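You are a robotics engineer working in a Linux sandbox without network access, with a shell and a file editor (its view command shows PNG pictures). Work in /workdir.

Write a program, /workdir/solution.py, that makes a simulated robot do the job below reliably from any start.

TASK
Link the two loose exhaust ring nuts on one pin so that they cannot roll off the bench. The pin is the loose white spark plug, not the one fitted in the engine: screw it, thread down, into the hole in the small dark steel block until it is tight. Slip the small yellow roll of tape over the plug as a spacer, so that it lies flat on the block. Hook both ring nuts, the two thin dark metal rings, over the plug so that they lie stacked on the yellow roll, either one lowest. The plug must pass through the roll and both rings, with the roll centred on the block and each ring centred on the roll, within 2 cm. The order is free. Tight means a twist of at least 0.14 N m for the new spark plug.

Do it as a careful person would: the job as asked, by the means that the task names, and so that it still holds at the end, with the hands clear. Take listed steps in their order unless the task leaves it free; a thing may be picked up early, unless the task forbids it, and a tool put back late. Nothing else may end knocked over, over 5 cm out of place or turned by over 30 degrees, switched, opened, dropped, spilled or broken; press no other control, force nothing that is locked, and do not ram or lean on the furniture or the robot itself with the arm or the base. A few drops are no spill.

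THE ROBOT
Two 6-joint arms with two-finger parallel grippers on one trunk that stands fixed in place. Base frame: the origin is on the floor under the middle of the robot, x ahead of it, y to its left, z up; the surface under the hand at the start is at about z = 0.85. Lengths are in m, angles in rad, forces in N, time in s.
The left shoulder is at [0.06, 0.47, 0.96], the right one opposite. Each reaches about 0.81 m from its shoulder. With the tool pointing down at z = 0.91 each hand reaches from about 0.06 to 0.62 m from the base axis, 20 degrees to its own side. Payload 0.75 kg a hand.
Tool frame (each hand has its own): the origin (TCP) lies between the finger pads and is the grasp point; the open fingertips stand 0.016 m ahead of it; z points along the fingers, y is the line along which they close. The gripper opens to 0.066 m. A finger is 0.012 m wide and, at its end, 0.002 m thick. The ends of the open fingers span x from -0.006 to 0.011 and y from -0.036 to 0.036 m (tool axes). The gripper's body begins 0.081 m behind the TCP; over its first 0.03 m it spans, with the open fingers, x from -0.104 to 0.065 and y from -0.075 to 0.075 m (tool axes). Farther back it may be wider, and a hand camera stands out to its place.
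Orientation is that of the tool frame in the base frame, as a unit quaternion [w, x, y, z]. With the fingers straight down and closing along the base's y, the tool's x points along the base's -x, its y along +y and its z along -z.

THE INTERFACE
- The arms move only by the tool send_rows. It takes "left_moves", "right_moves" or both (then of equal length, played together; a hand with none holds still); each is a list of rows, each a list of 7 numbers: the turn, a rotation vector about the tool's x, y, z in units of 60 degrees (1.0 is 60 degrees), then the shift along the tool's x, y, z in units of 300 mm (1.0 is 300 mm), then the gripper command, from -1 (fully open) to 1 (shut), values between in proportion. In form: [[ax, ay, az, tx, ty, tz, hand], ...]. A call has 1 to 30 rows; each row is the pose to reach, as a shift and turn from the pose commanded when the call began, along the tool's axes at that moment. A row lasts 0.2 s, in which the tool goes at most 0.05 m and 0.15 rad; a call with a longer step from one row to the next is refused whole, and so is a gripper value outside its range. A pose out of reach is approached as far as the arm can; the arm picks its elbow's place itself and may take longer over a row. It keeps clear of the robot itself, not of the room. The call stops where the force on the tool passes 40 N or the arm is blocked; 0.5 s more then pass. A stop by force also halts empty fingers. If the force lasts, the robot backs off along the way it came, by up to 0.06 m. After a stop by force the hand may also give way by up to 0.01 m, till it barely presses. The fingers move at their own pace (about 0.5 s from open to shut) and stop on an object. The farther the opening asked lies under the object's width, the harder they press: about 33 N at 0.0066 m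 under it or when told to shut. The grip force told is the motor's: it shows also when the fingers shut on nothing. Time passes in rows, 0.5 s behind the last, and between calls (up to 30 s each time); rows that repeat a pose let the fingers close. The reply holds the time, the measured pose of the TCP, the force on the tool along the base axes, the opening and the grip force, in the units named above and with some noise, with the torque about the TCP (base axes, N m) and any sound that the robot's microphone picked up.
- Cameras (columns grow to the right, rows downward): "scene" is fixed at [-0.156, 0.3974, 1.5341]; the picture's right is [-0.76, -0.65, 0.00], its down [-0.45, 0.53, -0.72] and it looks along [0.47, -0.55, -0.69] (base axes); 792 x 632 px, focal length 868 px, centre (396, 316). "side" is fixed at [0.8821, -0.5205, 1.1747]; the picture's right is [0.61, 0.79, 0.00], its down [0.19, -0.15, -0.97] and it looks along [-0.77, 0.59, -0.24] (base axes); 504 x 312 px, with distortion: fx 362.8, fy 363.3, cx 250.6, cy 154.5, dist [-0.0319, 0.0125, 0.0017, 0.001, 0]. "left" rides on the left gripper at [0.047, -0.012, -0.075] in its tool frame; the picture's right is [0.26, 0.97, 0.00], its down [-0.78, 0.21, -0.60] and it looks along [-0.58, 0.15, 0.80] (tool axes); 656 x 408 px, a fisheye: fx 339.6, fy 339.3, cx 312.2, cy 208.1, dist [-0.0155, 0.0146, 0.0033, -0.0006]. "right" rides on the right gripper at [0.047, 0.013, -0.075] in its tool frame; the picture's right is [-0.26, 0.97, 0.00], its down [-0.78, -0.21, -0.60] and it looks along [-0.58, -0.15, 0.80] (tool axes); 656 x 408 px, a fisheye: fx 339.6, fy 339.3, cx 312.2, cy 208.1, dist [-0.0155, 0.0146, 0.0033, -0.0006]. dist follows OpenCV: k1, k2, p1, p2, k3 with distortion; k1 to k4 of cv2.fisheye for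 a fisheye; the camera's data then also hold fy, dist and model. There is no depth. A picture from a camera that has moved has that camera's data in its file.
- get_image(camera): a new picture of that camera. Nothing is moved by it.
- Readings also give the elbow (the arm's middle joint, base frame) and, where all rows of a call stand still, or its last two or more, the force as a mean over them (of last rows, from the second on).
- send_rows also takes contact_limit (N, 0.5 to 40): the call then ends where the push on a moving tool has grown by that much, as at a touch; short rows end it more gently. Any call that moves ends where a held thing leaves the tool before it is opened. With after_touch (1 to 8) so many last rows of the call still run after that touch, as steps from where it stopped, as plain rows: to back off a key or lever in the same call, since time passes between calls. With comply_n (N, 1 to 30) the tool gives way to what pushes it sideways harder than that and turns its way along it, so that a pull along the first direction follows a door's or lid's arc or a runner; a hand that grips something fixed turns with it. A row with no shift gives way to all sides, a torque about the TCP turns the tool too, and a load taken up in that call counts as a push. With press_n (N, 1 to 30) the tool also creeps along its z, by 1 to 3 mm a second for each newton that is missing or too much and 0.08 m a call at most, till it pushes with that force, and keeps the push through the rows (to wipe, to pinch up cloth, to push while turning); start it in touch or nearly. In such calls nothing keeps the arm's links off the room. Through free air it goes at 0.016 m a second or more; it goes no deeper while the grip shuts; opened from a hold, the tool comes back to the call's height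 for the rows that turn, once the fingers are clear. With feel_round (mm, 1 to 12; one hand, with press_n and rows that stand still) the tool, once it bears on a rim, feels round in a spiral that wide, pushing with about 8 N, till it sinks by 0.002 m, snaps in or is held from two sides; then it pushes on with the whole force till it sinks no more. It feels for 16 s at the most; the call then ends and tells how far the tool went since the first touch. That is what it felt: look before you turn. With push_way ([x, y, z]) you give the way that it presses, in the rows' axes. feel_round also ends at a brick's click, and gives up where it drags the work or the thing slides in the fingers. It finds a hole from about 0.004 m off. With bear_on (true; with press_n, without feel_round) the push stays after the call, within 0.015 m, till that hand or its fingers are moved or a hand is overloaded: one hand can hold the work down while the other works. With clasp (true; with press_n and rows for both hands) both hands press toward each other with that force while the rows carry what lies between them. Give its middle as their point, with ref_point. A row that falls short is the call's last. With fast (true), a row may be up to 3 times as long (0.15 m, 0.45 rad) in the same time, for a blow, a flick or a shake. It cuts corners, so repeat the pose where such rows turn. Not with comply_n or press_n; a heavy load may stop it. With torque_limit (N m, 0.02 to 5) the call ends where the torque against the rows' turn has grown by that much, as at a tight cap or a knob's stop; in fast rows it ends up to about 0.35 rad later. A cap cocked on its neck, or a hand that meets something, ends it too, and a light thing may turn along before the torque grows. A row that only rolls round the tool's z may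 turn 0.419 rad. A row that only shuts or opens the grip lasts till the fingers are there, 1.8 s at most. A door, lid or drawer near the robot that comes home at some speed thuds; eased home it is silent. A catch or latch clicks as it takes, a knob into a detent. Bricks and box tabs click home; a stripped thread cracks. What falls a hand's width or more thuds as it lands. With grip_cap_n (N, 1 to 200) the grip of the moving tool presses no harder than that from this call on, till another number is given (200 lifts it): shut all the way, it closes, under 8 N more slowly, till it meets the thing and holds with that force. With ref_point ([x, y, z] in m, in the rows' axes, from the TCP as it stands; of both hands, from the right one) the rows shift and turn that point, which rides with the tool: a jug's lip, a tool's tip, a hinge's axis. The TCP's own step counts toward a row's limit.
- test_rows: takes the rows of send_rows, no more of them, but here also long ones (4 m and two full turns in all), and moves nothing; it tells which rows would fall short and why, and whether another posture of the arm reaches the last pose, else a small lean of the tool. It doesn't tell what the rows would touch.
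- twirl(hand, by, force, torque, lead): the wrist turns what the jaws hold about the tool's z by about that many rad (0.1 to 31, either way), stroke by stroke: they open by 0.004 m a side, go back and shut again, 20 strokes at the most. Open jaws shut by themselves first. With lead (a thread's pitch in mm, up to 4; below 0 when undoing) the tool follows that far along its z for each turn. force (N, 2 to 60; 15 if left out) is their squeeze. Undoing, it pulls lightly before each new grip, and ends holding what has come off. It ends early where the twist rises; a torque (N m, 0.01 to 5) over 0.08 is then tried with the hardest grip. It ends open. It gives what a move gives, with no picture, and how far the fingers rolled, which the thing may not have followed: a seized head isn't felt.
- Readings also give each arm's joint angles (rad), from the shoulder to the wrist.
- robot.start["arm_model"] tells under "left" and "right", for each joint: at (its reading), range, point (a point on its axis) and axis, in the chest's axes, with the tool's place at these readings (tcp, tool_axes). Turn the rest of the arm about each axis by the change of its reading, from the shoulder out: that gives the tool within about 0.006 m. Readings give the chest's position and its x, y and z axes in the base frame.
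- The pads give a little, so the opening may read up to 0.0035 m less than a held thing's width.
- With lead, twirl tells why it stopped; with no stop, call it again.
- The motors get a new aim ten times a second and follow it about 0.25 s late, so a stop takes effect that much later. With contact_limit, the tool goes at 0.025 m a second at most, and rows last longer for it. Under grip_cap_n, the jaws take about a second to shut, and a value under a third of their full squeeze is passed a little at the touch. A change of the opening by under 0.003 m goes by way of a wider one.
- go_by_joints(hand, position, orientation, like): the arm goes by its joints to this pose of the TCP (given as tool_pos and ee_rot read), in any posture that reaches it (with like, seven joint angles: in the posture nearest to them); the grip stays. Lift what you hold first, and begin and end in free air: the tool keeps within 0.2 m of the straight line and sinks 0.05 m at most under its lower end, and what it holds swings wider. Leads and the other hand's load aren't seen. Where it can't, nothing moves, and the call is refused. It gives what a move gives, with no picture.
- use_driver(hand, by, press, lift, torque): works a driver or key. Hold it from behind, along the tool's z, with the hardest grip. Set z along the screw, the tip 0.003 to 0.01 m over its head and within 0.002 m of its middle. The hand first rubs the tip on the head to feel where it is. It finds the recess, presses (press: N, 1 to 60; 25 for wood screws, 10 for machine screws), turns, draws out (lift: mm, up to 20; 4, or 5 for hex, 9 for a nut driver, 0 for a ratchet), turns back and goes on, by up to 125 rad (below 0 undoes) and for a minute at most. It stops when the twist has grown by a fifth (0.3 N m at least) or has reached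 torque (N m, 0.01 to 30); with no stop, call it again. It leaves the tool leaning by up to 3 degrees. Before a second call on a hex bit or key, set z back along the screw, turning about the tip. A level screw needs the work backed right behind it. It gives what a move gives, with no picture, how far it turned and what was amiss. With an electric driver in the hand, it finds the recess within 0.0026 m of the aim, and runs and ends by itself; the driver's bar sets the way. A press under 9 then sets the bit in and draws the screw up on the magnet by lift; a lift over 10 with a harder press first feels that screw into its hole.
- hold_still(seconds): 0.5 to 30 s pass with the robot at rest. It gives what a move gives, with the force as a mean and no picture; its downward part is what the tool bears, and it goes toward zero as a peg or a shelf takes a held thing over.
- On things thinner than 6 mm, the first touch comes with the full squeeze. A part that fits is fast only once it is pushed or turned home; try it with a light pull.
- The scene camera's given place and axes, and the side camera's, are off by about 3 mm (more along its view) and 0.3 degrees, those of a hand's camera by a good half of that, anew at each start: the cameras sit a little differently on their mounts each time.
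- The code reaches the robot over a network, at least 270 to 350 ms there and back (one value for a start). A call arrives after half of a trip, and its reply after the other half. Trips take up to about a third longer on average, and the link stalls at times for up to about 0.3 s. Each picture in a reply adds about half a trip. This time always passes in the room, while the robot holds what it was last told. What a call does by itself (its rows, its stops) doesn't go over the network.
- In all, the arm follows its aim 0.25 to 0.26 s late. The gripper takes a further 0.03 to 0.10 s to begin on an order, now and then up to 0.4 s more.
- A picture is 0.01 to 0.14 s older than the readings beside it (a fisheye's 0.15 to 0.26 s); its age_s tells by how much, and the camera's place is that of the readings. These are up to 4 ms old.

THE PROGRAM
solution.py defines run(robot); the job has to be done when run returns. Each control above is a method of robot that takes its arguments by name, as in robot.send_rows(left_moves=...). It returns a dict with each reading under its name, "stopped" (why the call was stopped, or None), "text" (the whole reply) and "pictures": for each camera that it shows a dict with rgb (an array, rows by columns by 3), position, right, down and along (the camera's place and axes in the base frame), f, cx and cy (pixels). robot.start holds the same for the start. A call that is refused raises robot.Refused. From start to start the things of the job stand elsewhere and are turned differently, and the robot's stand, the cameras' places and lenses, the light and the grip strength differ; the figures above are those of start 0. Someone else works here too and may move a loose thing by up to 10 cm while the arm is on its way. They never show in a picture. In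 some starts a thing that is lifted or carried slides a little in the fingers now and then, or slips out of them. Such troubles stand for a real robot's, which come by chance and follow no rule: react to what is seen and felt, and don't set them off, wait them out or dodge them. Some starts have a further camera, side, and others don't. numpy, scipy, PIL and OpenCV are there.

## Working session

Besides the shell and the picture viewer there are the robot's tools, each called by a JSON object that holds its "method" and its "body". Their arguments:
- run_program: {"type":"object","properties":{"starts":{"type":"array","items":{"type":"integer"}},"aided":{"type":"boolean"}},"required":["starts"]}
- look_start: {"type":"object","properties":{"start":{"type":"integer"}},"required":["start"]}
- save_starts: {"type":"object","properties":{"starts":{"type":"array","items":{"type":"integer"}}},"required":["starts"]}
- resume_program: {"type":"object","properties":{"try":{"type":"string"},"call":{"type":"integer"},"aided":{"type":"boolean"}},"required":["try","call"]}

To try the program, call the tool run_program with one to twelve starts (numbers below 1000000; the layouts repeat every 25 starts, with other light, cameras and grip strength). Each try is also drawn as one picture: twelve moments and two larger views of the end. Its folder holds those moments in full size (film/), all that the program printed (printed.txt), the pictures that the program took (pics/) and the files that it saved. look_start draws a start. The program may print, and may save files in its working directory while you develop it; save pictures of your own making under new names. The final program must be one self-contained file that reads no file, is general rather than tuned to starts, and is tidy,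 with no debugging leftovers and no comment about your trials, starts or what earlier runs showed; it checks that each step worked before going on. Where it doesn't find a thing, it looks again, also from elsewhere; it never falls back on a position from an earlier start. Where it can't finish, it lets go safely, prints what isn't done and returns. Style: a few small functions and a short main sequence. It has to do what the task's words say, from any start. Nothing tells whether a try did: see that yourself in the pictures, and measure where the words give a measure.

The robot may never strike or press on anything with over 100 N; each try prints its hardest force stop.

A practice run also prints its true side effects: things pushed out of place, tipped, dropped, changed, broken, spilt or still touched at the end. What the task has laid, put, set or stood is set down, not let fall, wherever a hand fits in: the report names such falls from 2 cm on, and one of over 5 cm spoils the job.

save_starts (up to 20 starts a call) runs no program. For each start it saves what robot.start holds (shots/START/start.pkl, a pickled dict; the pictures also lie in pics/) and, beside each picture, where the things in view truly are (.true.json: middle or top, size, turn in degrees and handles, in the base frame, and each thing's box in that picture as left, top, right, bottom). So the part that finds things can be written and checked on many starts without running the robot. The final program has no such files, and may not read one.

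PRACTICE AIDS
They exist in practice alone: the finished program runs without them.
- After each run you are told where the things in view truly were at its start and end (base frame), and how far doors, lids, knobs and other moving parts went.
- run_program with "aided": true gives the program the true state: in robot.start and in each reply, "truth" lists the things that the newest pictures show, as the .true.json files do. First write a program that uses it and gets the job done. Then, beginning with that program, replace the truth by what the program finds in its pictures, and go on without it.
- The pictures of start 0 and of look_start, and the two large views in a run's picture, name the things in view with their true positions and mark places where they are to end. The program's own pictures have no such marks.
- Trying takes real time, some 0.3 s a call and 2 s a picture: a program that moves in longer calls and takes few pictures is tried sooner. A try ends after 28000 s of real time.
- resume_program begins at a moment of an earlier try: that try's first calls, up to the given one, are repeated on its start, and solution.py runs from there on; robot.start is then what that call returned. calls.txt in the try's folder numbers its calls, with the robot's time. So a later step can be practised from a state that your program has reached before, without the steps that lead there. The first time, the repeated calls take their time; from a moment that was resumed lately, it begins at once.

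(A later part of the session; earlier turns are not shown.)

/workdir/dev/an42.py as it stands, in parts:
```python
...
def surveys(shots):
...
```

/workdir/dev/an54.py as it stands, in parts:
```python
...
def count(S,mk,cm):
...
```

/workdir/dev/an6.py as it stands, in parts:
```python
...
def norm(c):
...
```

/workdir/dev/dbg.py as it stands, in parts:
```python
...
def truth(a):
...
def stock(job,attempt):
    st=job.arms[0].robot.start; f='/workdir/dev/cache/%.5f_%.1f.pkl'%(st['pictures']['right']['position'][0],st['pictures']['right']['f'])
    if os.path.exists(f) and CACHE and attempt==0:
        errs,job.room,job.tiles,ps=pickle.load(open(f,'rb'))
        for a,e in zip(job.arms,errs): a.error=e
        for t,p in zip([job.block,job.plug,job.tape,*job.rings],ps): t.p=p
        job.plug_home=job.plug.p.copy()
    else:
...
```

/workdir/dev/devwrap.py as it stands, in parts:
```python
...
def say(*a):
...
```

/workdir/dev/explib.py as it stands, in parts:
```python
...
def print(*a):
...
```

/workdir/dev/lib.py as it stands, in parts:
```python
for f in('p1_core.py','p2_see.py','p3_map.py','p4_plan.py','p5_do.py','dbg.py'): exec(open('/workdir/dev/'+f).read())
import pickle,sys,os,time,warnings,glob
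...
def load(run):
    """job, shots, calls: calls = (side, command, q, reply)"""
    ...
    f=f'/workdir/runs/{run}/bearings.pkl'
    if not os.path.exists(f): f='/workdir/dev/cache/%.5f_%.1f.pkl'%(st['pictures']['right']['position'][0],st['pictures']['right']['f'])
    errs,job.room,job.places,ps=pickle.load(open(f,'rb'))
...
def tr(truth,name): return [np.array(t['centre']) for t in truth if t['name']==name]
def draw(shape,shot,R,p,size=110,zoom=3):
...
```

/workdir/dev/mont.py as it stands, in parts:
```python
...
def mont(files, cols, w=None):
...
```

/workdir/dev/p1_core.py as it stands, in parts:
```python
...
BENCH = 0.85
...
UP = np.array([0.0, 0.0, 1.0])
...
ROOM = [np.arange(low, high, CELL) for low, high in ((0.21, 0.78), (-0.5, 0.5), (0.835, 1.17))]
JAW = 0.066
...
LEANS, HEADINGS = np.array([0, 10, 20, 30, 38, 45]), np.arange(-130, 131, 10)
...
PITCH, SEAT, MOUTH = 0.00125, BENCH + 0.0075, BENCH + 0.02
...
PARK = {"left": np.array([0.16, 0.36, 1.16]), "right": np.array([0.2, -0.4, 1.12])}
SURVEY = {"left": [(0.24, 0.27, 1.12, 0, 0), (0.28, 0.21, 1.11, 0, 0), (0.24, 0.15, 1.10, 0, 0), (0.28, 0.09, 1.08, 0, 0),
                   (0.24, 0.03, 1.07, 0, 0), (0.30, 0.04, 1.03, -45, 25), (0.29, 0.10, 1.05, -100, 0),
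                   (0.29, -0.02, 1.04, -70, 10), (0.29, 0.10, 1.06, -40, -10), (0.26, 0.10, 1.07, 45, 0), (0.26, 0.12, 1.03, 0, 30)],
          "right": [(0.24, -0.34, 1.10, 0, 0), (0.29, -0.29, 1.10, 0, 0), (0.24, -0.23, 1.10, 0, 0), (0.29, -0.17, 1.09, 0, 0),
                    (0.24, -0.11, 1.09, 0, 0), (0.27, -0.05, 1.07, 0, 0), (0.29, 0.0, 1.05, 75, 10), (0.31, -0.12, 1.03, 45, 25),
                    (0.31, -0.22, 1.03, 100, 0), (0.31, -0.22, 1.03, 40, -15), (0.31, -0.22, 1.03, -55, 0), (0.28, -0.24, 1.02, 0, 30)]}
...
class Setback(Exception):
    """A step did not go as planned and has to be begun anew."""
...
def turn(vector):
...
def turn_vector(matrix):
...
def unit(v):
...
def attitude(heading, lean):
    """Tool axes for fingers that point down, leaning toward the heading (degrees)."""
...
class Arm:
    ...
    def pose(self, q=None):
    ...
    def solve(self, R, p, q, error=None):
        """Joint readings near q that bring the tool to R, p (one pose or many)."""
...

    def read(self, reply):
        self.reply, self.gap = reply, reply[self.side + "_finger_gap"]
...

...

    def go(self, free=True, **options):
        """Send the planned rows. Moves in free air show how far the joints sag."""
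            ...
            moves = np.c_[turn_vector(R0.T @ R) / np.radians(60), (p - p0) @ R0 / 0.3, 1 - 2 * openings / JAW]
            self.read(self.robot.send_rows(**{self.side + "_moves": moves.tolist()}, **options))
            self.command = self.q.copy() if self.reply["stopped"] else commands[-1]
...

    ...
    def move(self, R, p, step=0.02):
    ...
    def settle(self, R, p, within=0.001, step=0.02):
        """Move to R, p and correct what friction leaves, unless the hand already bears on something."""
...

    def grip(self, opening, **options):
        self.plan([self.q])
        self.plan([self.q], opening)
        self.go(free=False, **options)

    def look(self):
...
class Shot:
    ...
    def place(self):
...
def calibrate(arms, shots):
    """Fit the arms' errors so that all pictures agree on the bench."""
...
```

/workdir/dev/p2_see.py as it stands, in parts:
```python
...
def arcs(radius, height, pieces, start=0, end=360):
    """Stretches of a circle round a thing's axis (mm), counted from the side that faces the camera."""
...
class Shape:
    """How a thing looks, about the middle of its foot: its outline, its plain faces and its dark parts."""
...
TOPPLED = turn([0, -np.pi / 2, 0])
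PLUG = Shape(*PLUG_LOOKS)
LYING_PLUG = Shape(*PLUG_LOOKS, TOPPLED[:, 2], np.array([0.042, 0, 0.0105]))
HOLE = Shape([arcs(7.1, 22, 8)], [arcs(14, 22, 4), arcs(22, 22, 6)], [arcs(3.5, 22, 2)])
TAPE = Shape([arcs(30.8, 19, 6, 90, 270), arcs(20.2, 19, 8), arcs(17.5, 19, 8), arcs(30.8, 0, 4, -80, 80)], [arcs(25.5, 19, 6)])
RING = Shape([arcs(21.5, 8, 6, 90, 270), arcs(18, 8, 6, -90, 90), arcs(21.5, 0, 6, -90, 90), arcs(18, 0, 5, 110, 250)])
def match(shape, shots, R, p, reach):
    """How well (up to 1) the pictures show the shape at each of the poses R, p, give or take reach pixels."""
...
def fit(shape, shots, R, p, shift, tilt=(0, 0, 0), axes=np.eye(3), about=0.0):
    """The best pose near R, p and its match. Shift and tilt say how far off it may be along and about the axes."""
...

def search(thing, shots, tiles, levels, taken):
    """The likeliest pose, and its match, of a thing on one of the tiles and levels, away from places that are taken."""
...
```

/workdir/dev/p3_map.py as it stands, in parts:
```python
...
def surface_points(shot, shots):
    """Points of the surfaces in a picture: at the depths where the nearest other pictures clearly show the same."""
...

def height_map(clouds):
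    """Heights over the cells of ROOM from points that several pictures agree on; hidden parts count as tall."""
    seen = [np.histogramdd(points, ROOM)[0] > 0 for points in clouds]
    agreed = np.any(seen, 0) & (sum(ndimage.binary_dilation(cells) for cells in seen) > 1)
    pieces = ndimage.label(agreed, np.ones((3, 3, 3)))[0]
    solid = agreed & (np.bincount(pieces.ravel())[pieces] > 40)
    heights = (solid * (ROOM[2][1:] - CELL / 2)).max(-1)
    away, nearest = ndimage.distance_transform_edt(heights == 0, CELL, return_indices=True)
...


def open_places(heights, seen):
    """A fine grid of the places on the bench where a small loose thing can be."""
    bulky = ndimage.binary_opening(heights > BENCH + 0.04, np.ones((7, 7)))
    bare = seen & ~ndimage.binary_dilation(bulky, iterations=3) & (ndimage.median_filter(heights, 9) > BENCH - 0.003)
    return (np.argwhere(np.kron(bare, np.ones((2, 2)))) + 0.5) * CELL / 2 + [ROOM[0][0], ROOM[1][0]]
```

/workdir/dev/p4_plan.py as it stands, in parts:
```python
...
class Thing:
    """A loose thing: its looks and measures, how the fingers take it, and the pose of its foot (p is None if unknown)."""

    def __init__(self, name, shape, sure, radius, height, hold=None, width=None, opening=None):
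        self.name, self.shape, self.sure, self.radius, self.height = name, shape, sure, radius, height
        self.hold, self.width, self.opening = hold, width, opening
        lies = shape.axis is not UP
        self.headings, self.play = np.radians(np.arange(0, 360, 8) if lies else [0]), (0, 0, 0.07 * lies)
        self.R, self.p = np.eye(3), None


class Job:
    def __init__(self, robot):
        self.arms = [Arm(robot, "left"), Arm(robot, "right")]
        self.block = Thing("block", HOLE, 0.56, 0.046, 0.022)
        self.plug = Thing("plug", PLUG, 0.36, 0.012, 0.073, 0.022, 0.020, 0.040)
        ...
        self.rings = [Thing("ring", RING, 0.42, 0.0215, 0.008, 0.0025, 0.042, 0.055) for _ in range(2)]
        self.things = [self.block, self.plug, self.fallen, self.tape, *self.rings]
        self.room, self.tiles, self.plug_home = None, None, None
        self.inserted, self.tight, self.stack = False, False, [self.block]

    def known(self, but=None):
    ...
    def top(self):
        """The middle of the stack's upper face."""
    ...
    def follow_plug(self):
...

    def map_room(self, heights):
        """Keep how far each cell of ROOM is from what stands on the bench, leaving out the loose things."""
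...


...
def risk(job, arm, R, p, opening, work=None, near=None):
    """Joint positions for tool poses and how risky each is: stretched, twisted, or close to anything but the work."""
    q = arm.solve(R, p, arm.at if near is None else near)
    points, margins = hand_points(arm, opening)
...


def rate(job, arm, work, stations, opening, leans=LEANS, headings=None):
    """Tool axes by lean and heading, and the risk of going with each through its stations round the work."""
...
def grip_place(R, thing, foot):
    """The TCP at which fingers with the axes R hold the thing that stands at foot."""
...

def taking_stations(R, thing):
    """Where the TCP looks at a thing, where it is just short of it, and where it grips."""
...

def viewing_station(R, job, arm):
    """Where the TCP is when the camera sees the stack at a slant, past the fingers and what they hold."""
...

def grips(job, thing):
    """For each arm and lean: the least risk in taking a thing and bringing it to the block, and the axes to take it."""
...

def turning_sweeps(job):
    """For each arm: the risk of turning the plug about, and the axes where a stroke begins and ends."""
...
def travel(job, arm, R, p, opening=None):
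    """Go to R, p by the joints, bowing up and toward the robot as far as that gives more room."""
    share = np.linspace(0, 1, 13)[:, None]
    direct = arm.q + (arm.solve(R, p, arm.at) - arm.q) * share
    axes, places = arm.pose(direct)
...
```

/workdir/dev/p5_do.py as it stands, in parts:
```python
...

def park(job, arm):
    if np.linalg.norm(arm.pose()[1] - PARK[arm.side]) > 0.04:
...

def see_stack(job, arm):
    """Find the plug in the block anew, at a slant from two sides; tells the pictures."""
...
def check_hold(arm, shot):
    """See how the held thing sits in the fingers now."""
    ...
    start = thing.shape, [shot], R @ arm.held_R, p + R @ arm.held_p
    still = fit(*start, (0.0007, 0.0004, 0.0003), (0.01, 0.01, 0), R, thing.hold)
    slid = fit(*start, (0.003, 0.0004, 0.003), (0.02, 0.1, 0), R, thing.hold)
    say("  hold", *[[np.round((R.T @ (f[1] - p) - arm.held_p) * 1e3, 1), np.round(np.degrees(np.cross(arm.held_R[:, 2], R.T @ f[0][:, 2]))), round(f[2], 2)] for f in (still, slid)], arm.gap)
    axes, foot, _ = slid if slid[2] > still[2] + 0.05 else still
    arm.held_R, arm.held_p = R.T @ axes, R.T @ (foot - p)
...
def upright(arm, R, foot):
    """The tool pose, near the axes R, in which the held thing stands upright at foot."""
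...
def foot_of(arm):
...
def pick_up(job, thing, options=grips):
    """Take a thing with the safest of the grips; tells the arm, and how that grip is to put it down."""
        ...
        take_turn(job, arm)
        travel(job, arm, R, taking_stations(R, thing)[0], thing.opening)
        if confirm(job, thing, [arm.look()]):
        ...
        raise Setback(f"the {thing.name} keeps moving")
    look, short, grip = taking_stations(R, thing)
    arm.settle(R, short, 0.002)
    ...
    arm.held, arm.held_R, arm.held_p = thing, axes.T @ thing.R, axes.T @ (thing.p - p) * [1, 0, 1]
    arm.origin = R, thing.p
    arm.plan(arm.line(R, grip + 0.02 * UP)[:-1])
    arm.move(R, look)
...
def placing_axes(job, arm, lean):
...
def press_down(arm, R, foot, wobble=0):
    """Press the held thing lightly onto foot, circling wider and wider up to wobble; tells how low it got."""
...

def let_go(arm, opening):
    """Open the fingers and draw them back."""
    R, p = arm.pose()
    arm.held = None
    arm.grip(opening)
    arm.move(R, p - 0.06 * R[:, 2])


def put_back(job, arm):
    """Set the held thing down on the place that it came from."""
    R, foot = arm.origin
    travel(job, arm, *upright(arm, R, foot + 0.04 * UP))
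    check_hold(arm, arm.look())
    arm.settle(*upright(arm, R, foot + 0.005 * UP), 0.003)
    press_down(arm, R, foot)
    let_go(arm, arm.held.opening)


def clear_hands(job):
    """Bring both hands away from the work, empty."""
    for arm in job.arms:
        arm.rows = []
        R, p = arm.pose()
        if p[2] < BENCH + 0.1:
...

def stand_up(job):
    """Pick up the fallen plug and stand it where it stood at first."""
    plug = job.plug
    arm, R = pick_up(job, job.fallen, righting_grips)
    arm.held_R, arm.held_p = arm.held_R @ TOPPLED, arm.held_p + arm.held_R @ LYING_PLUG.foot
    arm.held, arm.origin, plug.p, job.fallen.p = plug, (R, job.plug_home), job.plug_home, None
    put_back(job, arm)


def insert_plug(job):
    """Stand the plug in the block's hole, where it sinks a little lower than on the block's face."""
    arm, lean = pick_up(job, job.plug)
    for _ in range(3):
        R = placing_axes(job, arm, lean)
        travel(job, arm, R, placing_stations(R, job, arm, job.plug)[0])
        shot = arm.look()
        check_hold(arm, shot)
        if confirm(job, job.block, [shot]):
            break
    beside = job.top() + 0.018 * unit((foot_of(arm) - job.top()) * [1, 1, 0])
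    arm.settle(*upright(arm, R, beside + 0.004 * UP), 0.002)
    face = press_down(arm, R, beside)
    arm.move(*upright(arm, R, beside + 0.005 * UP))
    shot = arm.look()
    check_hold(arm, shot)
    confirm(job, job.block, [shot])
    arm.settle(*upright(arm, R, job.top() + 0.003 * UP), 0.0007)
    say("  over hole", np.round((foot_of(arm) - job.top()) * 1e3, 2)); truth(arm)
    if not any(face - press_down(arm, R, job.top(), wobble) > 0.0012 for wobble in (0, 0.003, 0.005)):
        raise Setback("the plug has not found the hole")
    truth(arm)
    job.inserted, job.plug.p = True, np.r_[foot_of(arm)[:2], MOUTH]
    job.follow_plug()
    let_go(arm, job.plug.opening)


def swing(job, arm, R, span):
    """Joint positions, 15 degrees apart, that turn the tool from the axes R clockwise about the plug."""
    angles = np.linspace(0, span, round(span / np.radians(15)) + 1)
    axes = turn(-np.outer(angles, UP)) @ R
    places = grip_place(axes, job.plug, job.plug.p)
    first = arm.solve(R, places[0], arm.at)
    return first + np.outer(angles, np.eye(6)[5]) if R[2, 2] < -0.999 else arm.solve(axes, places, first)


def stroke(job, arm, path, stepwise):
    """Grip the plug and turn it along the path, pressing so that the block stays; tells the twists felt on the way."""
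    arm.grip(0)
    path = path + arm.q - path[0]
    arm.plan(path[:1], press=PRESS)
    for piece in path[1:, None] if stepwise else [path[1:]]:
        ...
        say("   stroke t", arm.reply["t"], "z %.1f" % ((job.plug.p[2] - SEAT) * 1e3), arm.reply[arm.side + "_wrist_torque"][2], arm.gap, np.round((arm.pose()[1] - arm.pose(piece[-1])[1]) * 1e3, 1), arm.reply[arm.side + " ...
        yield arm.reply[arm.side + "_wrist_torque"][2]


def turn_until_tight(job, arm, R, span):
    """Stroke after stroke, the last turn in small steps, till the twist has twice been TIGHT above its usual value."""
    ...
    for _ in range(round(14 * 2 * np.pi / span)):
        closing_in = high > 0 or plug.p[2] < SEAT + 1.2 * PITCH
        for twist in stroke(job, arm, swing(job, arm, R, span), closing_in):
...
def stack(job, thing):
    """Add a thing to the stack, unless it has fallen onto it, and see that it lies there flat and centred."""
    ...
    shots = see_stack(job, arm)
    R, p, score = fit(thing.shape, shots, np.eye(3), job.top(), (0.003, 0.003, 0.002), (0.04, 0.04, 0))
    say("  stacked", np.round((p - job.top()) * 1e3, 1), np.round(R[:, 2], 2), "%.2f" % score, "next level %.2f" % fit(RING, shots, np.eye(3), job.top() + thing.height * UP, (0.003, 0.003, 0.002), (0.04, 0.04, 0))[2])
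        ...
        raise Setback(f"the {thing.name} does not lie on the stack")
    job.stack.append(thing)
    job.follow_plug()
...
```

View /tmp/a.png

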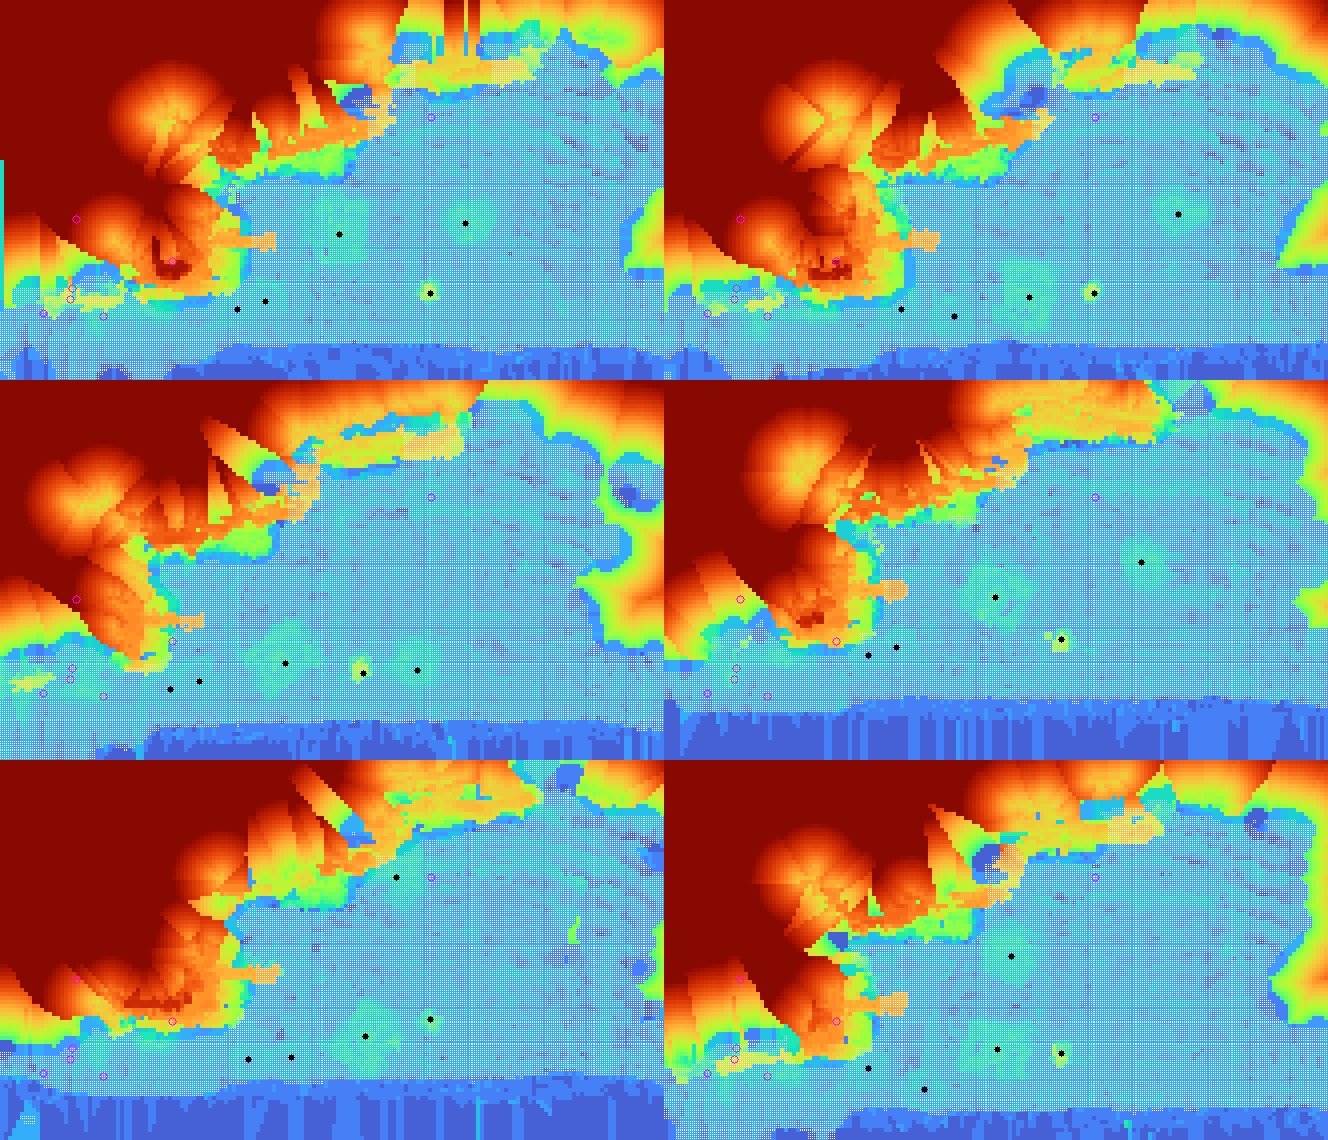

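```bash
cd /workdir/dev; python3 - <<'E'
def edit(name,pairs):
    s=open(name).read()
    for a,b in pairs:
        if isinstance(a,tuple):
            i=s.index(a[0]); j=s.index(a[1],i) if a[1] else len(s); s=s[:i]+b+s[j:]
        else:
            assert s.count(a)==1,a
            s=s.replace(a,b)
    open(name,'w').write(s)
open('ed.py','w').write('''def edit(name,pairs):
    s=open(name).read()
    for a,b in pairs:
        if isinstance(a,tuple):
            i=s.index(a[0]); j=s.index(a[1],i) if a[1] else len(s); s=s[:i]+b+s[j:]
        else:
            assert s.count(a)==1,a
            s=s.replace(a,b)
    open(name,'w').write(s)
''')
edit('p1_core.py',[
("    def go(self, free=True, **options):","    def go(self, free=True, squeeze=200):"),
("moves.tolist()}, **options))","moves.tolist()}, grip_cap_n=squeeze))"),
("    def grip(self, opening, **options):","    def grip(self, opening, squeeze=200):"),
("self.go(free=False, **options)","self.go(False, squeeze)"),
("    def read(self, reply):",'''    def reach(self, R, p):
        """Joint readings for R, p in the arm's usual posture, with the wrist rolled by less than half a turn."""
        q = self.solve(R, p, self.at)
        q[..., 5] = (q[..., 5] + np.pi) % (2 * np.pi) - np.pi
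        return q

    def read(self, reply):'''),
])
edit('p3_map.py',[
("    bulky = ndimage.binary_opening(heights > BENCH + 0.04, np.ones((7, 7)))\n","    bulky = large_pieces(heights > BENCH + 0.04, 80)\n"),
("""    pieces = ndimage.label(agreed, np.ones((3, 3, 3)))[0]
    solid = agreed & (np.bincount(pieces.ravel())[pieces] > 40)
    heights = (solid * (ROOM""","    heights = (large_pieces(agreed, 40) * (ROOM"),
("def height_map(clouds):",'''def large_pieces(cells, count):
    pieces = ndimage.label(cells, np.ones((3,) * cells.ndim))[0]
    return cells & (np.bincount(pieces.ravel())[pieces] > count)


def height_map(clouds):'''),
("hidden parts count as tall.","hidden parts count as tall.\n    Also tells which cells were seen."),
])
edit('p2_see.py',[
(("def search(",None),'''def search(thing, shots, places, levels):
    """The likeliest pose, and its match, of a thing at one of the places and levels."""
    feet = np.vstack([np.c_[places, np.full(len(places), level)] for level in levels])
    turns, parts = turn(np.outer(thing.headings, UP)), np.array_split(feet, len(feet) // 600 + 1)
    scores = np.array([np.concatenate([match(thing.shape, shots, R, part, 3) for part in parts]) for R in turns])
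    found = []
    for _ in range(5):
        k, i = np.unravel_index(scores.argmax(), scores.shape)
        found.append(fit(thing.shape, shots, turns[k], feet[i], (0.0015, 0.0015, 0.001 * (len(levels) > 1)), thing.play))
        scores[:, np.linalg.norm(feet - feet[i], axis=1) < 0.008] = -1
    return max(found, key=lambda f: f[2])
'''),
])
edit('p4_plan.py',[
("hold=None, width=None, opening=None):","hold=None, width=None, opening=None, deeper=0):"),
("self.hold, self.width, self.opening = hold, width, opening","self.hold, self.width, self.opening, self.deeper = hold, width, opening, deeper"),
(('        self.block = Thing','        self.things ='),'''        self.block = Thing("block", HOLE, 0.69, 0.046, 0.022)
        self.plug = Thing("plug", PLUG, 0.49, 0.012, 0.073, 0.022, 0.020, 0.040, 0.008)
        self.fallen = Thing("fallen plug", LYING_PLUG, 0.56, 0.04, 0.022, 0.003, 0.011, 0.03)
        self.tape = Thing("tape", TAPE, 0.52, 0.031, 0.019, 0.005, 0.060, JAW)
        self.rings = [Thing("ring", RING, 0.55, 0.0215, 0.008, 0.0035, 0.042, 0.055) for _ in range(2)]
'''),
("self.room, self.tiles, self.plug_home","self.room, self.places, self.plug_home"),
("    def map_room(self, heights):",'''    def places_off(self, things, margin=None):
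        """The open places that are not those of the things; with a margin, those that far from their rims."""
        apart = [np.linalg.norm(self.places - thing.p[:2], axis=1) > (thing.radius + margin if margin else 0.025) for thing in things]
        return self.places[np.all([np.ones(len(self.places), bool), *apart], 0)]

    def clearing(self):
        """A place with room for the lying plug, near where it stood at first."""
        places = self.places_off(self.known(but=self.fallen), 0.06)
        return np.r_[places[np.linalg.norm(places - self.plug_home, axis=1).argmin()], BENCH]

    def map_room(self, heights):'''),
("    q = arm.solve(R, p, arm.at if near is None else near)","    q = arm.reach(R, p) if near is None else arm.solve(R, p, near)"),
(("def taking_stations","def viewing_station"),'''def taking_stations(R, thing, foot):
    """Where the TCP looks at a thing, where it is just short of it, and where it grips it to carry it."""
    grip = grip_place(R, thing, foot) + thing.deeper * R[..., 2]
    ahead = unit(np.cross(R[..., 1], UP))
    return grip - 0.07 * R[..., 2], grip - 0.018 * ahead + 0.008 * UP, grip


def placing_stations(R, job, arm, thing):
    """Where the TCP holds a thing above the block, the plug so that the hole shows, and where it lets go."""
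    if thing is job.plug:
        above = job.top() - R @ [0.022, 0.012 * arm.sign, 0.052]
    else:
        above = grip_place(R, thing, job.block.p + 0.09 * UP)
    return above, taking_stations(R, thing, job.top())[2]


'''),
(("def grips(job","def turning_sweeps"),'''def rate_taking(job, arm, thing, foot, *attitudes):
    return rate(job, arm, foot, lambda R: taking_stations(R, thing, foot), thing.opening, *attitudes)


def grips(job, thing):
    """For each arm and lean: the least risk in taking a thing and bringing it to the block, and the axes to take it."""
    for arm in job.arms:
        R, taking = rate_taking(job, arm, thing, thing.p)
        placing = rate(job, arm, job.block.p, lambda R: placing_stations(R, job, arm, thing), thing.opening)[1]
        yield from ((taking[k].min() + placing[k].min(), arm, R[k, taking[k].argmin()], lean) for k, lean in enumerate(LEANS))


def righting_grips(job, thing, foot=None, heading=None):
    """Grips that lean toward the lying plug's thread: the risk, the axes to take it, and those to stand it up again."""
    foot, heading, home = thing.p if foot is None else foot, thing.heading() if heading is None else heading, job.clearing()
    for arm in job.arms:
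        for turned, lean in ((0, 45), (0, 38), (180, -35), (180, -25)):
            R, taking = rate_taking(job, arm, thing, foot, [lean], [heading + turned])
            axes, placing = rate(job, arm, home, lambda R: [home + 0.042 * UP - back * R[..., 2] for back in (0.012, 0.08)],
                                 thing.opening, [lean - 90 * np.sign(lean)])
            yield taking.min() + placing.min(), arm, R[0, 0], axes[0, placing.argmin()]


def laying_grips(job, thing):
    """Grips across the lying plug: the risk, the axes to take it, and those to lay it where it is easy to stand up."""
    home, headings = job.clearing(), np.arange(0, 360, 20)
    righting = [min(grip[0] for grip in righting_grips(job, thing, home, heading)) for heading in headings]
    for arm in job.arms:
        for turned, lean in ((0, 0), (0, 25), (0, 45), (180, 0), (180, 25), (180, 45)):
            R, taking = rate_taking(job, arm, thing, thing.p, [lean], [thing.heading() + turned])
            axes, placing = rate_taking(job, arm, thing, home, [lean], headings + turned)
            yield taking.min() + (placing + righting).min(), arm, R[0, 0], axes[0, (placing + righting).argmin()]


'''),
("        self.R, self.p = np.eye(3), None\n",'''        self.R, self.p = np.eye(3), None

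    def heading(self):
        return np.degrees(np.arctan2(self.R[1, 0], self.R[0, 0]))
'''),
("(arm.solve(R, p, arm.at) - arm.q)","(arm.reach(R, p) - arm.q)"),
])
edit('p5_do.py',[
(("def park(","def see_stack"),'''def fly(job, arm, R, p):
    """Go to a pose high above the bench: straight, as long as there is no map to go by."""
    if job.room is None:
        arm.move(R, p, 0.035)
    else:
        travel(job, arm, R, p, JAW)


def park(job, arm):
    if np.linalg.norm(arm.pose()[1] - PARK[arm.side]) > 0.04:
        fly(job, arm, attitude(0, 0), PARK[arm.side])


def take_turn(job, arm):
    for other in job.arms:
        if other is not arm:
            park(job, other)


def survey(job, shift):
    """Pictures of the bench from many sides, by one hand after the other."""
    shots = []
    for arm in job.arms:
        take_turn(job, arm)
        for *place, heading, lean in SURVEY[arm.side]:
            fly(job, arm, attitude(heading, lean), np.add(place, shift))
            shots.append(arm.look())
    return shots


def spot(job, thing, shots, levels, others):
    """Search the pictures for a thing, on the levels and off the other things; tells whether it was found."""
    R, p, score = search(thing, shots, job.places_off([other for other in others if other.p is not None]), levels)
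    say("  search", thing.name, np.round(p, 4), "%.2f" % score)
    thing.R, thing.p = R, p if score > thing.sure else None
    return thing.p is not None


def spot_plug(job, shots):
    """Find the block by its hole or by the plug in it, and the plug wherever else it stands or lies."""
    plug, levels = job.plug, (BENCH, BENCH + job.block.height)
    if job.tight or not spot(job, job.block, shots, [BENCH], []):
        spot(job, plug, shots, [SEAT] if job.tight else np.linspace(BENCH, MOUTH, 6), [])
    job.inserted = plug.p is not None and plug.p[2] > SEAT - 0.003
    if job.inserted:
        plug.p[2] = np.clip(plug.p[2] - PITCH, SEAT, MOUTH)
        job.follow_plug()
    elif job.tight or not any(spot(job, thing, shots, [level], []) for level in levels for thing in (plug, job.fallen)):
        raise Setback("the plug is not to be seen")


def spot_things(job, shots):
    """Find the things where they stand or have fallen: on the bench, or on one another."""
    for thing in job.things:
        thing.p = None
    spot_plug(job, shots)
    for thing in (job.tape, *job.rings):
        if thing not in job.stack and not spot(job, thing, shots, [BENCH], job.things):
            spot(job, thing, shots, [BENCH + other.height for other in (job.block, job.tape, job.rings[0])], [job.plug])


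def take_stock(job, attempt):
    """Find the things, at each attempt from other places. The first pictures also calibrate the arms and give the map."""
    shots = survey(job, 0.02 * np.array([np.cos(2 * attempt) - 1, np.sin(2 * attempt), 0]))
    if job.room is not None:
        return spot_things(job, shots)
    calibrate(job.arms, shots)
    heights, seen = height_map([surface_points(shot, shots) for shot in shots])
    job.places = open_places(heights, seen)
    spot_things(job, shots)
    job.map_room(heights)
    job.plug_home = (job.fallen if job.plug.p is None else job.plug).p[:2].copy()


def confirm(job, thing, shots):
    """Find a thing anew in close pictures; tells whether it still is about where it was."""
    places = job.places_off([ring for ring in job.rings if ring in job.known(but=thing)] if thing in job.rings else [])
    near = fit(thing.shape, shots, thing.R, thing.p, (0.003, 0.003, 0), thing.play)
    far = search(thing, shots, places[np.linalg.norm(places - thing.p[:2], axis=1) < 0.12], [thing.p[2]])
    moved = far[2] > max(near[2] + 0.1, 0.85 * thing.sure)
    say("  confirm", thing.name, np.round((near[1] - thing.p) * 1e3, 1), "%.2f" % near[2], "far", np.round((far[1] - thing.p) * 1e3), "%.2f" % far[2], "MOVED" * int(moved))
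    if near[2] < 0.6 * thing.sure and not moved:
        raise Setback(f"the {thing.name} is not where it was")
    thing.R, thing.p, _ = far if moved else near
    return not moved


'''),
("""    still = fit(*start, (0.0007, 0.0004, 0.0003), (0.01, 0.01, 0), R, thing.hold)
    slid = fit(*start, (0.003, 0.0004, 0.003), (0.02, 0.1, 0), R, thing.hold)
""","""    level = np.column_stack([np.cross(R[:, 1], UP), R[:, 1], UP])
    still = fit(*start, (0.0007, 0.0004, 0.0003), (0.01, 0.01, 0), level, thing.hold)
    slid = fit(*start, (0.001, 0.0004, 0.004), (0.01, 0.03, 0), level, thing.hold)
"""),
("still[2] + 0.05 else","still[2] + 0.08 else"),
("travel(job, arm, R, taking_stations(R, thing)[0], thing.opening)","travel(job, arm, R, taking_stations(R, thing, thing.p)[0], thing.opening)"),
("look, short, grip = taking_stations(R, thing)","look, short, grip = taking_stations(R, thing, thing.p)"),
("    arm.origin = R, thing.p\n","    arm.held_gap, arm.origin = arm.gap, (R, thing.p)\n"),
(("def let_go","def clear_hands"),'''def let_go(arm, opening):
    """Ease the grip, so that the pads don't flick the thing, open the fingers and draw them back."""
    R, p = arm.pose()
    arm.held = None
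    arm.grip(0, squeeze=1.5)
    arm.grip(opening, squeeze=1.5)
    arm.move(R, p - 0.06 * R[:, 2])


def put_back(job, arm):
    """Lower the held thing to its origin step by step till it bears, as it may hang lower than it seems."""
    thing, (R, foot) = arm.held, arm.origin
    travel(job, arm, *upright(arm, R, foot + 0.05 * UP))
    check_hold(arm, arm.look())
    arm.settle(*upright(arm, R, foot + 0.045 * UP), 0.002)
    for height in np.arange(0.04, -0.012, -0.005):
        if press_down(arm, R, foot + height * UP) > foot[2] + height + 0.001:
            break
    thing.R, thing.p = upright(arm, R, foot)[0] @ arm.held_R, foot
    let_go(arm, thing.opening)


'''),
(("def stand_up","def swing"),'''def stand_up(job):
    """Stand the fallen plug on a clear place. Where it lies awkwardly for that, it is first laid down there."""
    plug, fallen = job.plug, job.fallen
    if min(grip[0] for grip in righting_grips(job, fallen)) > 12:
        arm, R = pick_up(job, fallen, laying_grips)
        arm.origin = R, job.clearing()
        put_back(job, arm)
    arm, R = pick_up(job, fallen, righting_grips)
    arm.held_R, arm.held_p = arm.held_R @ TOPPLED, arm.held_p + arm.held_R @ LYING_PLUG.foot
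    arm.held, arm.origin, fallen.p = plug, (R, job.clearing()), None
    put_back(job, arm)


def insert_plug(job):
    """Stand the plug in the block's hole, where it sinks a little lower than on the block's face."""
    if job.block.p is None:
        raise Setback("the block is not to be seen")
    arm, lean = pick_up(job, job.plug)
    for _ in range(3):
        R = placing_axes(job, arm, lean)
        travel(job, arm, R, placing_stations(R, job, arm, job.plug)[0])
        shot = arm.look()
        check_hold(arm, shot)
        if confirm(job, job.block, [shot]):
            break
    beside = job.top() + 0.018 * unit((foot_of(arm) - job.top()) * [1, 1, 0])
    arm.settle(*upright(arm, R, beside + 0.004 * UP), 0.002)
    face = press_down(arm, R, beside)
    arm.move(*upright(arm, R, beside + 0.005 * UP))
    arm.settle(*upright(arm, R, job.top() + 0.003 * UP), 0.0007)
    say("  over hole", np.round((foot_of(arm) - job.top()) * 1e3, 2)); truth(arm)
    if not any(face - press_down(arm, R, job.top(), wobble) > 0.0009 for wobble in (0, 0.003, 0.005)):
        raise Setback("the plug has not found the hole")
    truth(arm)
    job.inserted, job.plug.p = True, np.r_[foot_of(arm)[:2], MOUTH]
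    job.follow_plug()
    let_go(arm, job.plug.opening)


'''),
("    first = arm.solve(R, places[0], arm.at)\n","    first = arm.reach(R, places[0])\n"),
("def stroke(job",'''def pivot(before, after):
    """The upright axis about which the fingertips have turned between two poses of the tool."""
    start, end = (p[:2] + 0.012 * R[:2, 2] for R, p in (before, after))
    spin = turn(turn_vector(after[0] @ before[0].T) * UP)[:2, :2]
    return np.linalg.solve(np.eye(2) - spin, end - spin @ start)


def stroke(job'''),
("    path = path + arm.q - path[0]\n","    path, gripped = path + arm.q - path[0], arm.pose()\n"),
("""        yield arm.reply[arm.side + "_wrist_torque"][2]
""","""        yield arm.reply[arm.side + "_wrist_torque"][2]
    say("   pivot", np.round((pivot(gripped, arm.pose()) - job.plug.p[:2]) * 1e3, 1), np.round(job.plug.p[:2], 4), [(t['centre'], t['yaw']) for t in arm.reply.get('truth', []) if t['name'] == 'spark plug stand'])
    job.plug.p[:2] += 0.5 * (pivot(gripped, arm.pose()) - job.plug.p[:2])
"""),
("""        closing_in = high""","""        arm.settle(R, grip_place(R, plug, plug.p), 0.002)
        closing_in = high"""),
(("    R, p, score = fit(thing.shape, shots, np.eye(3), job.top()","    job.stack.append"),'''    R, p, score = fit(thing.shape, shots, np.eye(3), job.top(), (0.003, 0.003, 0.0005))
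    say("  stacked", np.round((p - job.top()) * 1e3, 1), "%.2f" % score, "next level %.2f" % fit(RING, shots, np.eye(3), job.top() + thing.height * UP, (0.003, 0.003, 0.0005))[2])
    if score < 0.6 * thing.sure or np.linalg.norm(p - job.top()) > 0.012:
        raise Setback(f"the {thing.name} does not lie on the stack")
'''),
])
E
cat > an59.py <<'E'
exec(open('lib.py').read())
np.set_printoptions(precision=2)
RIM=Shape([arcs(21.5, 8, 8, 80, 280), arcs(18, 8, 8, -100, 100)])
RIM2=Shape([arcs(21.5, 8, 8, 60, 300), arcs(18, 8, 8, -120, 120)],[],[])
for run,b in (('019_start6',3),('019_start20',1),('019_start0',2),('018_start0',''),('018_start3','')):
    job,shots,calls=load(run)
    f=f'/workdir/runs/{run}/bearings{b}.pkl'
    if os.path.exists(f):
        for a,e in zip(job.arms,pickle.load(open(f,'rb'))[0]): a.error=e
    for s in shots: s.place()
    ims=[]
    for s1,s2 in zip(shots,shots[1:]):
        if s2.call-s1.call!=2 or s1.p[2]>1.1 or s1.arm is not s2.arm: continue
        c=tr(s2.truth,'new spark plug')
        if not c or abs(c[0][2]-0.894)>0.002: continue
        c=c[0]; R,p,sc=fit(PLUG,[s1,s2],np.eye(3),np.r_[c[:2],SEAT],(0.004,0.004,0))
        if sc<0.38 or np.linalg.norm(s1.p-p)>0.25 or np.linalg.norm(s2.p-p)>0.25: continue
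        on=[t['name'][-4:] for t in s2.truth if t['name'] in('insulating tape','exhaust ring nut') and np.linalg.norm((t['centre']-c)[:2])<0.02]
        if not on: continue
        row=[]
        for sh,z in ((RING,0.041),(RING,0.049),(RIM,0.041),(RIM,0.049),(RIM,0.057)):
            g=np.r_[p[:2],BENCH+z]
            f1=fit(sh,[s1,s2],np.eye(3),g,(0.002,0.002,0.0005)); row+=['%.2f(%.0f)'%(f1[2],np.linalg.norm((f1[1]-g)[:2])*1e3)]
        print(run,s1.call,len(on),'gap %.3f'%s2.gap,'plug %.2f'%sc,row)
        if run in('019_start20','018_start3') and s2.gap>0.045: ims+=[draw(RIM,s,np.eye(3),np.r_[p[:2],BENCH+0.049]) for s in (s1,s2)]
    if ims: cv2.imwrite(f'/tmp/{run}.png',mont(ims[-6:],6,260))
cv2.imwrite('/tmp/a.png',np.vstack([cv2.imread('/tmp/019_start20.png'),cv2.imread('/tmp/018_start3.png')]))
E
python3 an59.py
```

```text
019_start6 284 1 gap 0.059 plug 0.50 ['0.14(1)', '0.14(5)', '0.15(4)', '0.16(5)', '0.12(4)']
019_start6 295 1 gap 0.066 plug 0.53 ['0.37(4)', '0.34(3)', '0.45(4)', '0.37(9)', '0.17(7)']
019_start6 371 1 gap 0.041 plug 0.54 ['0.36(4)', '0.32(2)', '0.45(4)', '0.30(5)', '0.19(8)']
019_start6 373 2 gap 0.041 plug 0.44 ['0.29(6)', '0.30(2)', '0.43(6)', '0.29(2)', '0.31(6)']
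019_start6 387 2 gap 0.055 plug 0.54 ['0.50(2)', '0.41(4)', '0.51(2)', '0.49(5)', '0.32(9)']
019_start6 389 2 gap 0.055 plug 0.47 ['0.45(1)', '0.43(5)', '0.48(3)', '0.52(5)', '0.39(9)']
019_start6 398 2 gap 0.041 plug 0.53 ['0.54(3)', '0.40(3)', '0.54(2)', '0.48(4)', '0.35(9)']
019_start6 400 3 gap 0.041 plug 0.48 ['0.49(2)', '0.43(6)', '0.54(2)', '0.53(5)', '0.35(9)']
019_start6 402 3 gap 0.041 plug 0.43 ['0.45(2)', '0.35(5)', '0.48(2)', '0.47(5)', '0.12(4)']
019_start6 414 3 gap 0.055 plug 0.53 ['0.39(1)', '0.40(2)', '0.43(4)', '0.52(2)', '0.41(8)']
019_start20 239 1 gap 0.055 plug 0.41 ['0.31(2)', '0.29(5)', '0.40(6)', '0.25(5)', '0.14(6)']
019_start20 250 1 gap 0.042 plug 0.46 ['0.35(2)', '0.31(4)', '0.46(4)', '0.34(7)', '0.14(4)']
019_start20 252 2 gap 0.042 plug 0.40 ['0.31(2)', '0.29(6)', '0.36(6)', '0.28(7)', '0.12(5)']
019_start20 265 2 gap 0.055 plug 0.43 ['0.46(4)', '0.37(7)', '0.52(3)', '0.44(8)', '0.15(5)']
019_start20 281 2 gap 0.041 plug 0.50 ['0.46(3)', '0.31(3)', '0.53(3)', '0.41(6)', '0.14(3)']
019_start20 283 3 gap 0.041 plug 0.46 ['0.37(3)', '0.35(7)', '0.40(3)', '0.40(8)', '0.17(6)']
019_start20 298 3 gap 0.055 plug 0.45 ['0.34(3)', '0.38(1)', '0.34(6)', '0.53(1)', '0.28(6)']
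019_start0 410 1 gap 0.066 plug 0.52 ['0.37(4)', '0.34(5)', '0.46(4)', '0.33(6)', '0.18(2)']
019_start0 412 1 gap 0.055 plug 0.45 ['0.33(4)', '0.29(4)', '0.43(5)', '0.31(7)', '0.20(2)']
019_start0 423 1 gap 0.042 plug 0.50 ['0.38(3)', '0.35(5)', '0.47(5)', '0.34(7)', '0.19(2)']
019_start0 425 2 gap 0.042 plug 0.46 ['0.32(3)', '0.30(3)', '0.42(5)', '0.29(6)', '0.16(3)']
019_start0 427 2 gap 0.042 plug 0.42 ['0.27(4)', '0.27(7)', '0.40(5)', '0.26(7)', '0.17(2)']
019_start0 442 2 gap 0.055 plug 0.48 ['0.48(1)', '0.39(6)', '0.55(3)', '0.50(6)', '0.26(6)']
019_start0 444 2 gap 0.055 plug 0.43 ['0.39(2)', '0.38(6)', '0.48(2)', '0.46(8)', '0.28(6)']
019_start0 454 2 gap 0.042 plug 0.48 ['0.48(1)', '0.40(4)', '0.53(2)', '0.50(6)', '0.26(3)']
019_start0 456 3 gap 0.042 plug 0.43 ['0.44(1)', '0.39(5)', '0.51(1)', '0.50(7)', '0.31(4)']
019_start0 469 3 gap 0.055 plug 0.40 ['0.40(2)', '0.43(5)', '0.42(2)', '0.51(1)', '0.41(7)']
018_start3 188 1 gap 0.055 plug 0.41 ['0.29(2)', '0.26(3)', '0.35(5)', '0.28(7)', '0.13(4)']
018_start3 213 2 gap 0.055 plug 0.48 ['0.53(6)', '0.39(8)', '0.62(7)', '0.33(5)', '0.41(6)']
018_start3 222 3 gap 0.042 plug 0.46 ['0.44(3)', '0.29(3)', '0.53(3)', '0.25(8)', '0.10(3)']
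```

View /tmp/a.png

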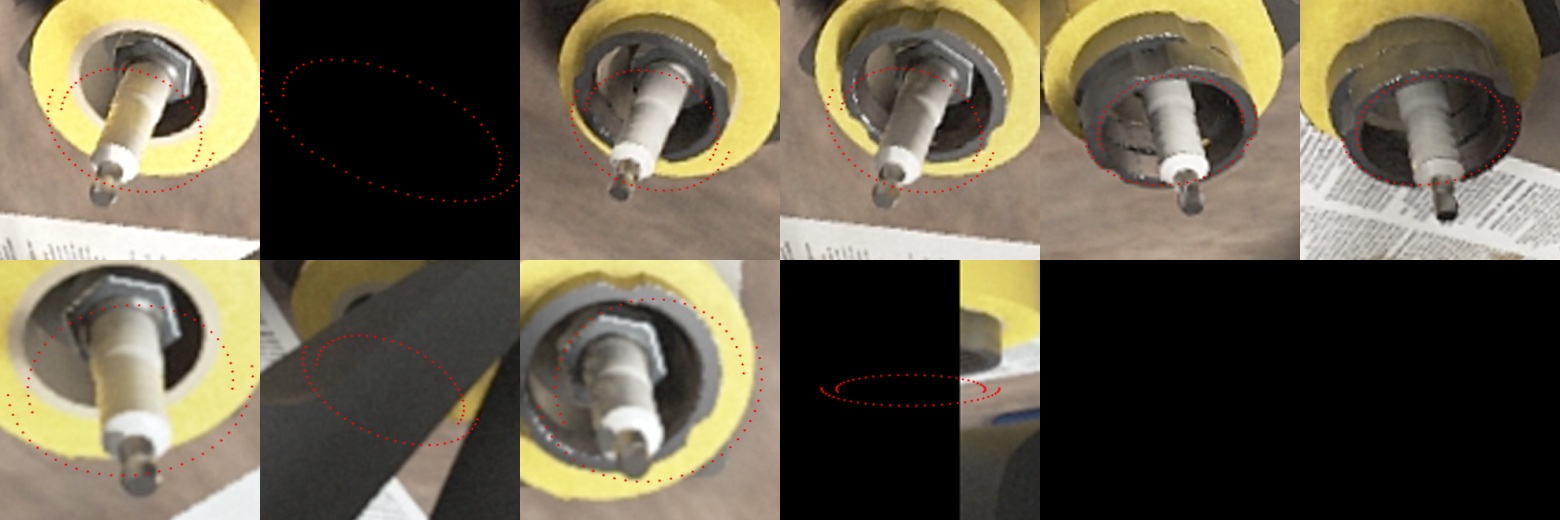

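```bash
cd /workdir/dev; sed -i 's/job.tiles/job.places/g; s/job.plug_home=job.plug.p.copy()/job.plug_home=job.plug.p[:2].copy()/' dbg.py; mkdir -p cache_old; mv cache/* cache_old/; sed -i 's#/workdir/dev/cache/#/workdir/dev/cache_old/#' lib.py; cat > an60.py <<'E'
exec(open('lib.py').read())
exec(open('an42.py').read().split("if __name__")[0].split("\n",1)[1])
for arg in sys.argv[1:]:
    run,k=arg.split(':')
    job,shots,calls=load(run); S=surveys(shots)[int(k)]
    c,errs=pickle.load(open('hm/015_'+run.split('_')[1]+'.pkl','rb'))
    for a,e in zip(job.arms,errs): a.error=e
    for s in S: s.place()
    job.places=open_places(*height_map(c))
    T={}
    for s in S:
        for t in s.truth:
            if t['name'] in('new spark plug','spark plug stand','insulating tape','exhaust ring nut'): T[(t['name'],round(t['centre'][1],2))]=t
    print(arg,len(job.places),[(t['name'].split()[-1],t['centre'],t.get('tilt')) for t in T.values()])
    t=time.time()
    try: spot_things(job,S)
    except Setback as e: print('SETBACK',e)
    print('  time %.0f'%(time.time()-t),job.inserted,flush=True)
E
(python3 an60.py 015_start0:0 015_start6:0 019_start9:0 019_start20:0 019_start14:1 > o1.txt 2>&1 &) ; timeout 570 python3 an60.py 015_start14:0 015_start9:0 019_start12:0 019_start0:0; cat o1.txt
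```

```text
015_start14:0 29060 [('stand', [0.355, 0.068, 0.861], 0), ('tape', [0.345, -0.13, 0.86], 0), ('nut', [0.328, 0.197, 0.855], 0), ('nut', [0.316, 0.24, 0.855], 0), ('plug', [0.34, -0.05, 0.887], 0)]
  search block [0.3601 0.0743 0.85  ] 0.86
  search plug [ 0.3465 -0.0434  0.85  ] 0.57
  search tape [ 0.3526 -0.124   0.85  ] 0.66
  search ring [0.333  0.2023 0.85  ] 0.83
  search ring [0.3209 0.2456 0.85  ] 0.83
  time 15 False
015_start9:0 27060 [('stand', [0.346, -0.005, 0.861], 0), ('tape', [0.485, -0.025, 0.859], 0), ('nut', [0.286, 0.105, 0.854], 0), ('nut', [0.317, 0.19, 0.855], 0), ('plug', [0.34, -0.1, 0.887], 0)]
  search block [ 0.3425 -0.0039  0.85  ] 0.87
  search plug [ 0.3372 -0.0982  0.85  ] 0.55
  search tape [ 0.4819 -0.0235  0.85  ] 0.80
  search ring [0.3129 0.1905 0.85  ] 0.84
  search ring [0.2828 0.1048 0.85  ] 0.64
  time 16 False
019_start12:0 25944 [('stand', [0.333, -0.052, 0.861], 0), ('tape', [0.458, -0.275, 0.86], 0), ('nut', [0.305, 0.061, 0.855], 0), ('nut', [0.316, 0.14, 0.855], 0), ('plug', [0.382, -0.126, 0.86], 96)]
  search block [ 0.3338 -0.0482  0.85  ] 0.88
  search plug [0.3114 0.2807 0.85  ] 0.38
  search fallen plug [ 0.3867 -0.1168  0.85  ] 0.67
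  search tape [ 0.4606 -0.2703  0.85  ] 0.74
  search ring [0.3174 0.143  0.85  ] 0.86
  search ring [0.3064 0.0643 0.85  ] 0.78
  time 104 False
019_start0:0 25756 [('stand', [0.428, -0.013, 0.861], 0), ('tape', [0.445, -0.203, 0.86], 0), ('nut', [0.328, 0.097, 0.855], 0), ('nut', [0.316, 0.14, 0.855], 0), ('plug', [0.363, -0.116, 0.86], 96)]
  search block [ 0.4291 -0.0126  0.85  ] 0.81
  search plug [ 0.5504 -0.0978  0.85  ] 0.34
  search fallen plug [ 0.3642 -0.1094  0.85  ] 0.72
  search tape [ 0.446  -0.2035  0.85  ] 0.72
  search ring [0.3307 0.0965 0.85  ] 0.84
  search ring [0.3191 0.1402 0.85  ] 0.82
  time 96 False
015_start0:0 25756 [('stand', [0.428, -0.013, 0.861], 0), ('tape', [0.445, -0.203, 0.86], 0), ('nut', [0.328, 0.097, 0.855], 0), ('nut', [0.316, 0.14, 0.855], 0), ('plug', [0.34, -0.15, 0.887], 0)]
  search block [ 0.4288 -0.0124  0.85  ] 0.82
  search plug [ 0.3411 -0.1492  0.85  ] 0.55
  search tape [ 0.446  -0.2032  0.85  ] 0.72
  search ring [0.3308 0.0964 0.85  ] 0.82
  search ring [0.319  0.1403 0.85  ] 0.82
  time 15 False
015_start6:0 25468 [('stand', [0.365, -0.052, 0.861], 0), ('tape', [0.603, -0.099, 0.86], 0), ('nut', [0.333, 0.059, 0.854], 0), ('nut', [0.331, 0.123, 0.855], 0), ('plug', [0.39, -0.15, 0.887], 0)]
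  search block [ 0.3591 -0.0548  0.85  ] 0.89
  search plug [ 0.3852 -0.1526  0.85  ] 0.58
  search tape [ 0.5965 -0.1016  0.85  ] 0.71
  search ring [0.3261 0.1195 0.85  ] 0.75
  search ring [0.328  0.0557 0.85  ] 0.70
  time 13 False
019_start9:0 27060 [('stand', [0.346, -0.005, 0.861], 0), ('tape', [0.485, -0.025, 0.859], 0), ('nut', [0.286, 0.105, 0.854], 0), ('nut', [0.317, 0.19, 0.855], 0), ('plug', [0.342, -0.076, 0.867], 71)]
  search block [ 0.3426 -0.0037  0.85  ] 0.86
  search plug [0.3076 0.3245 0.85  ] 0.37
  search fallen plug [ 0.3452 -0.0648  0.85  ] 0.49
  search plug [0.2998 0.3519 0.872 ] 0.37
  search fallen plug [0.3108 0.3241 0.872 ] 0.43
SETBACK the plug is not to be seen
  time 200 False
```

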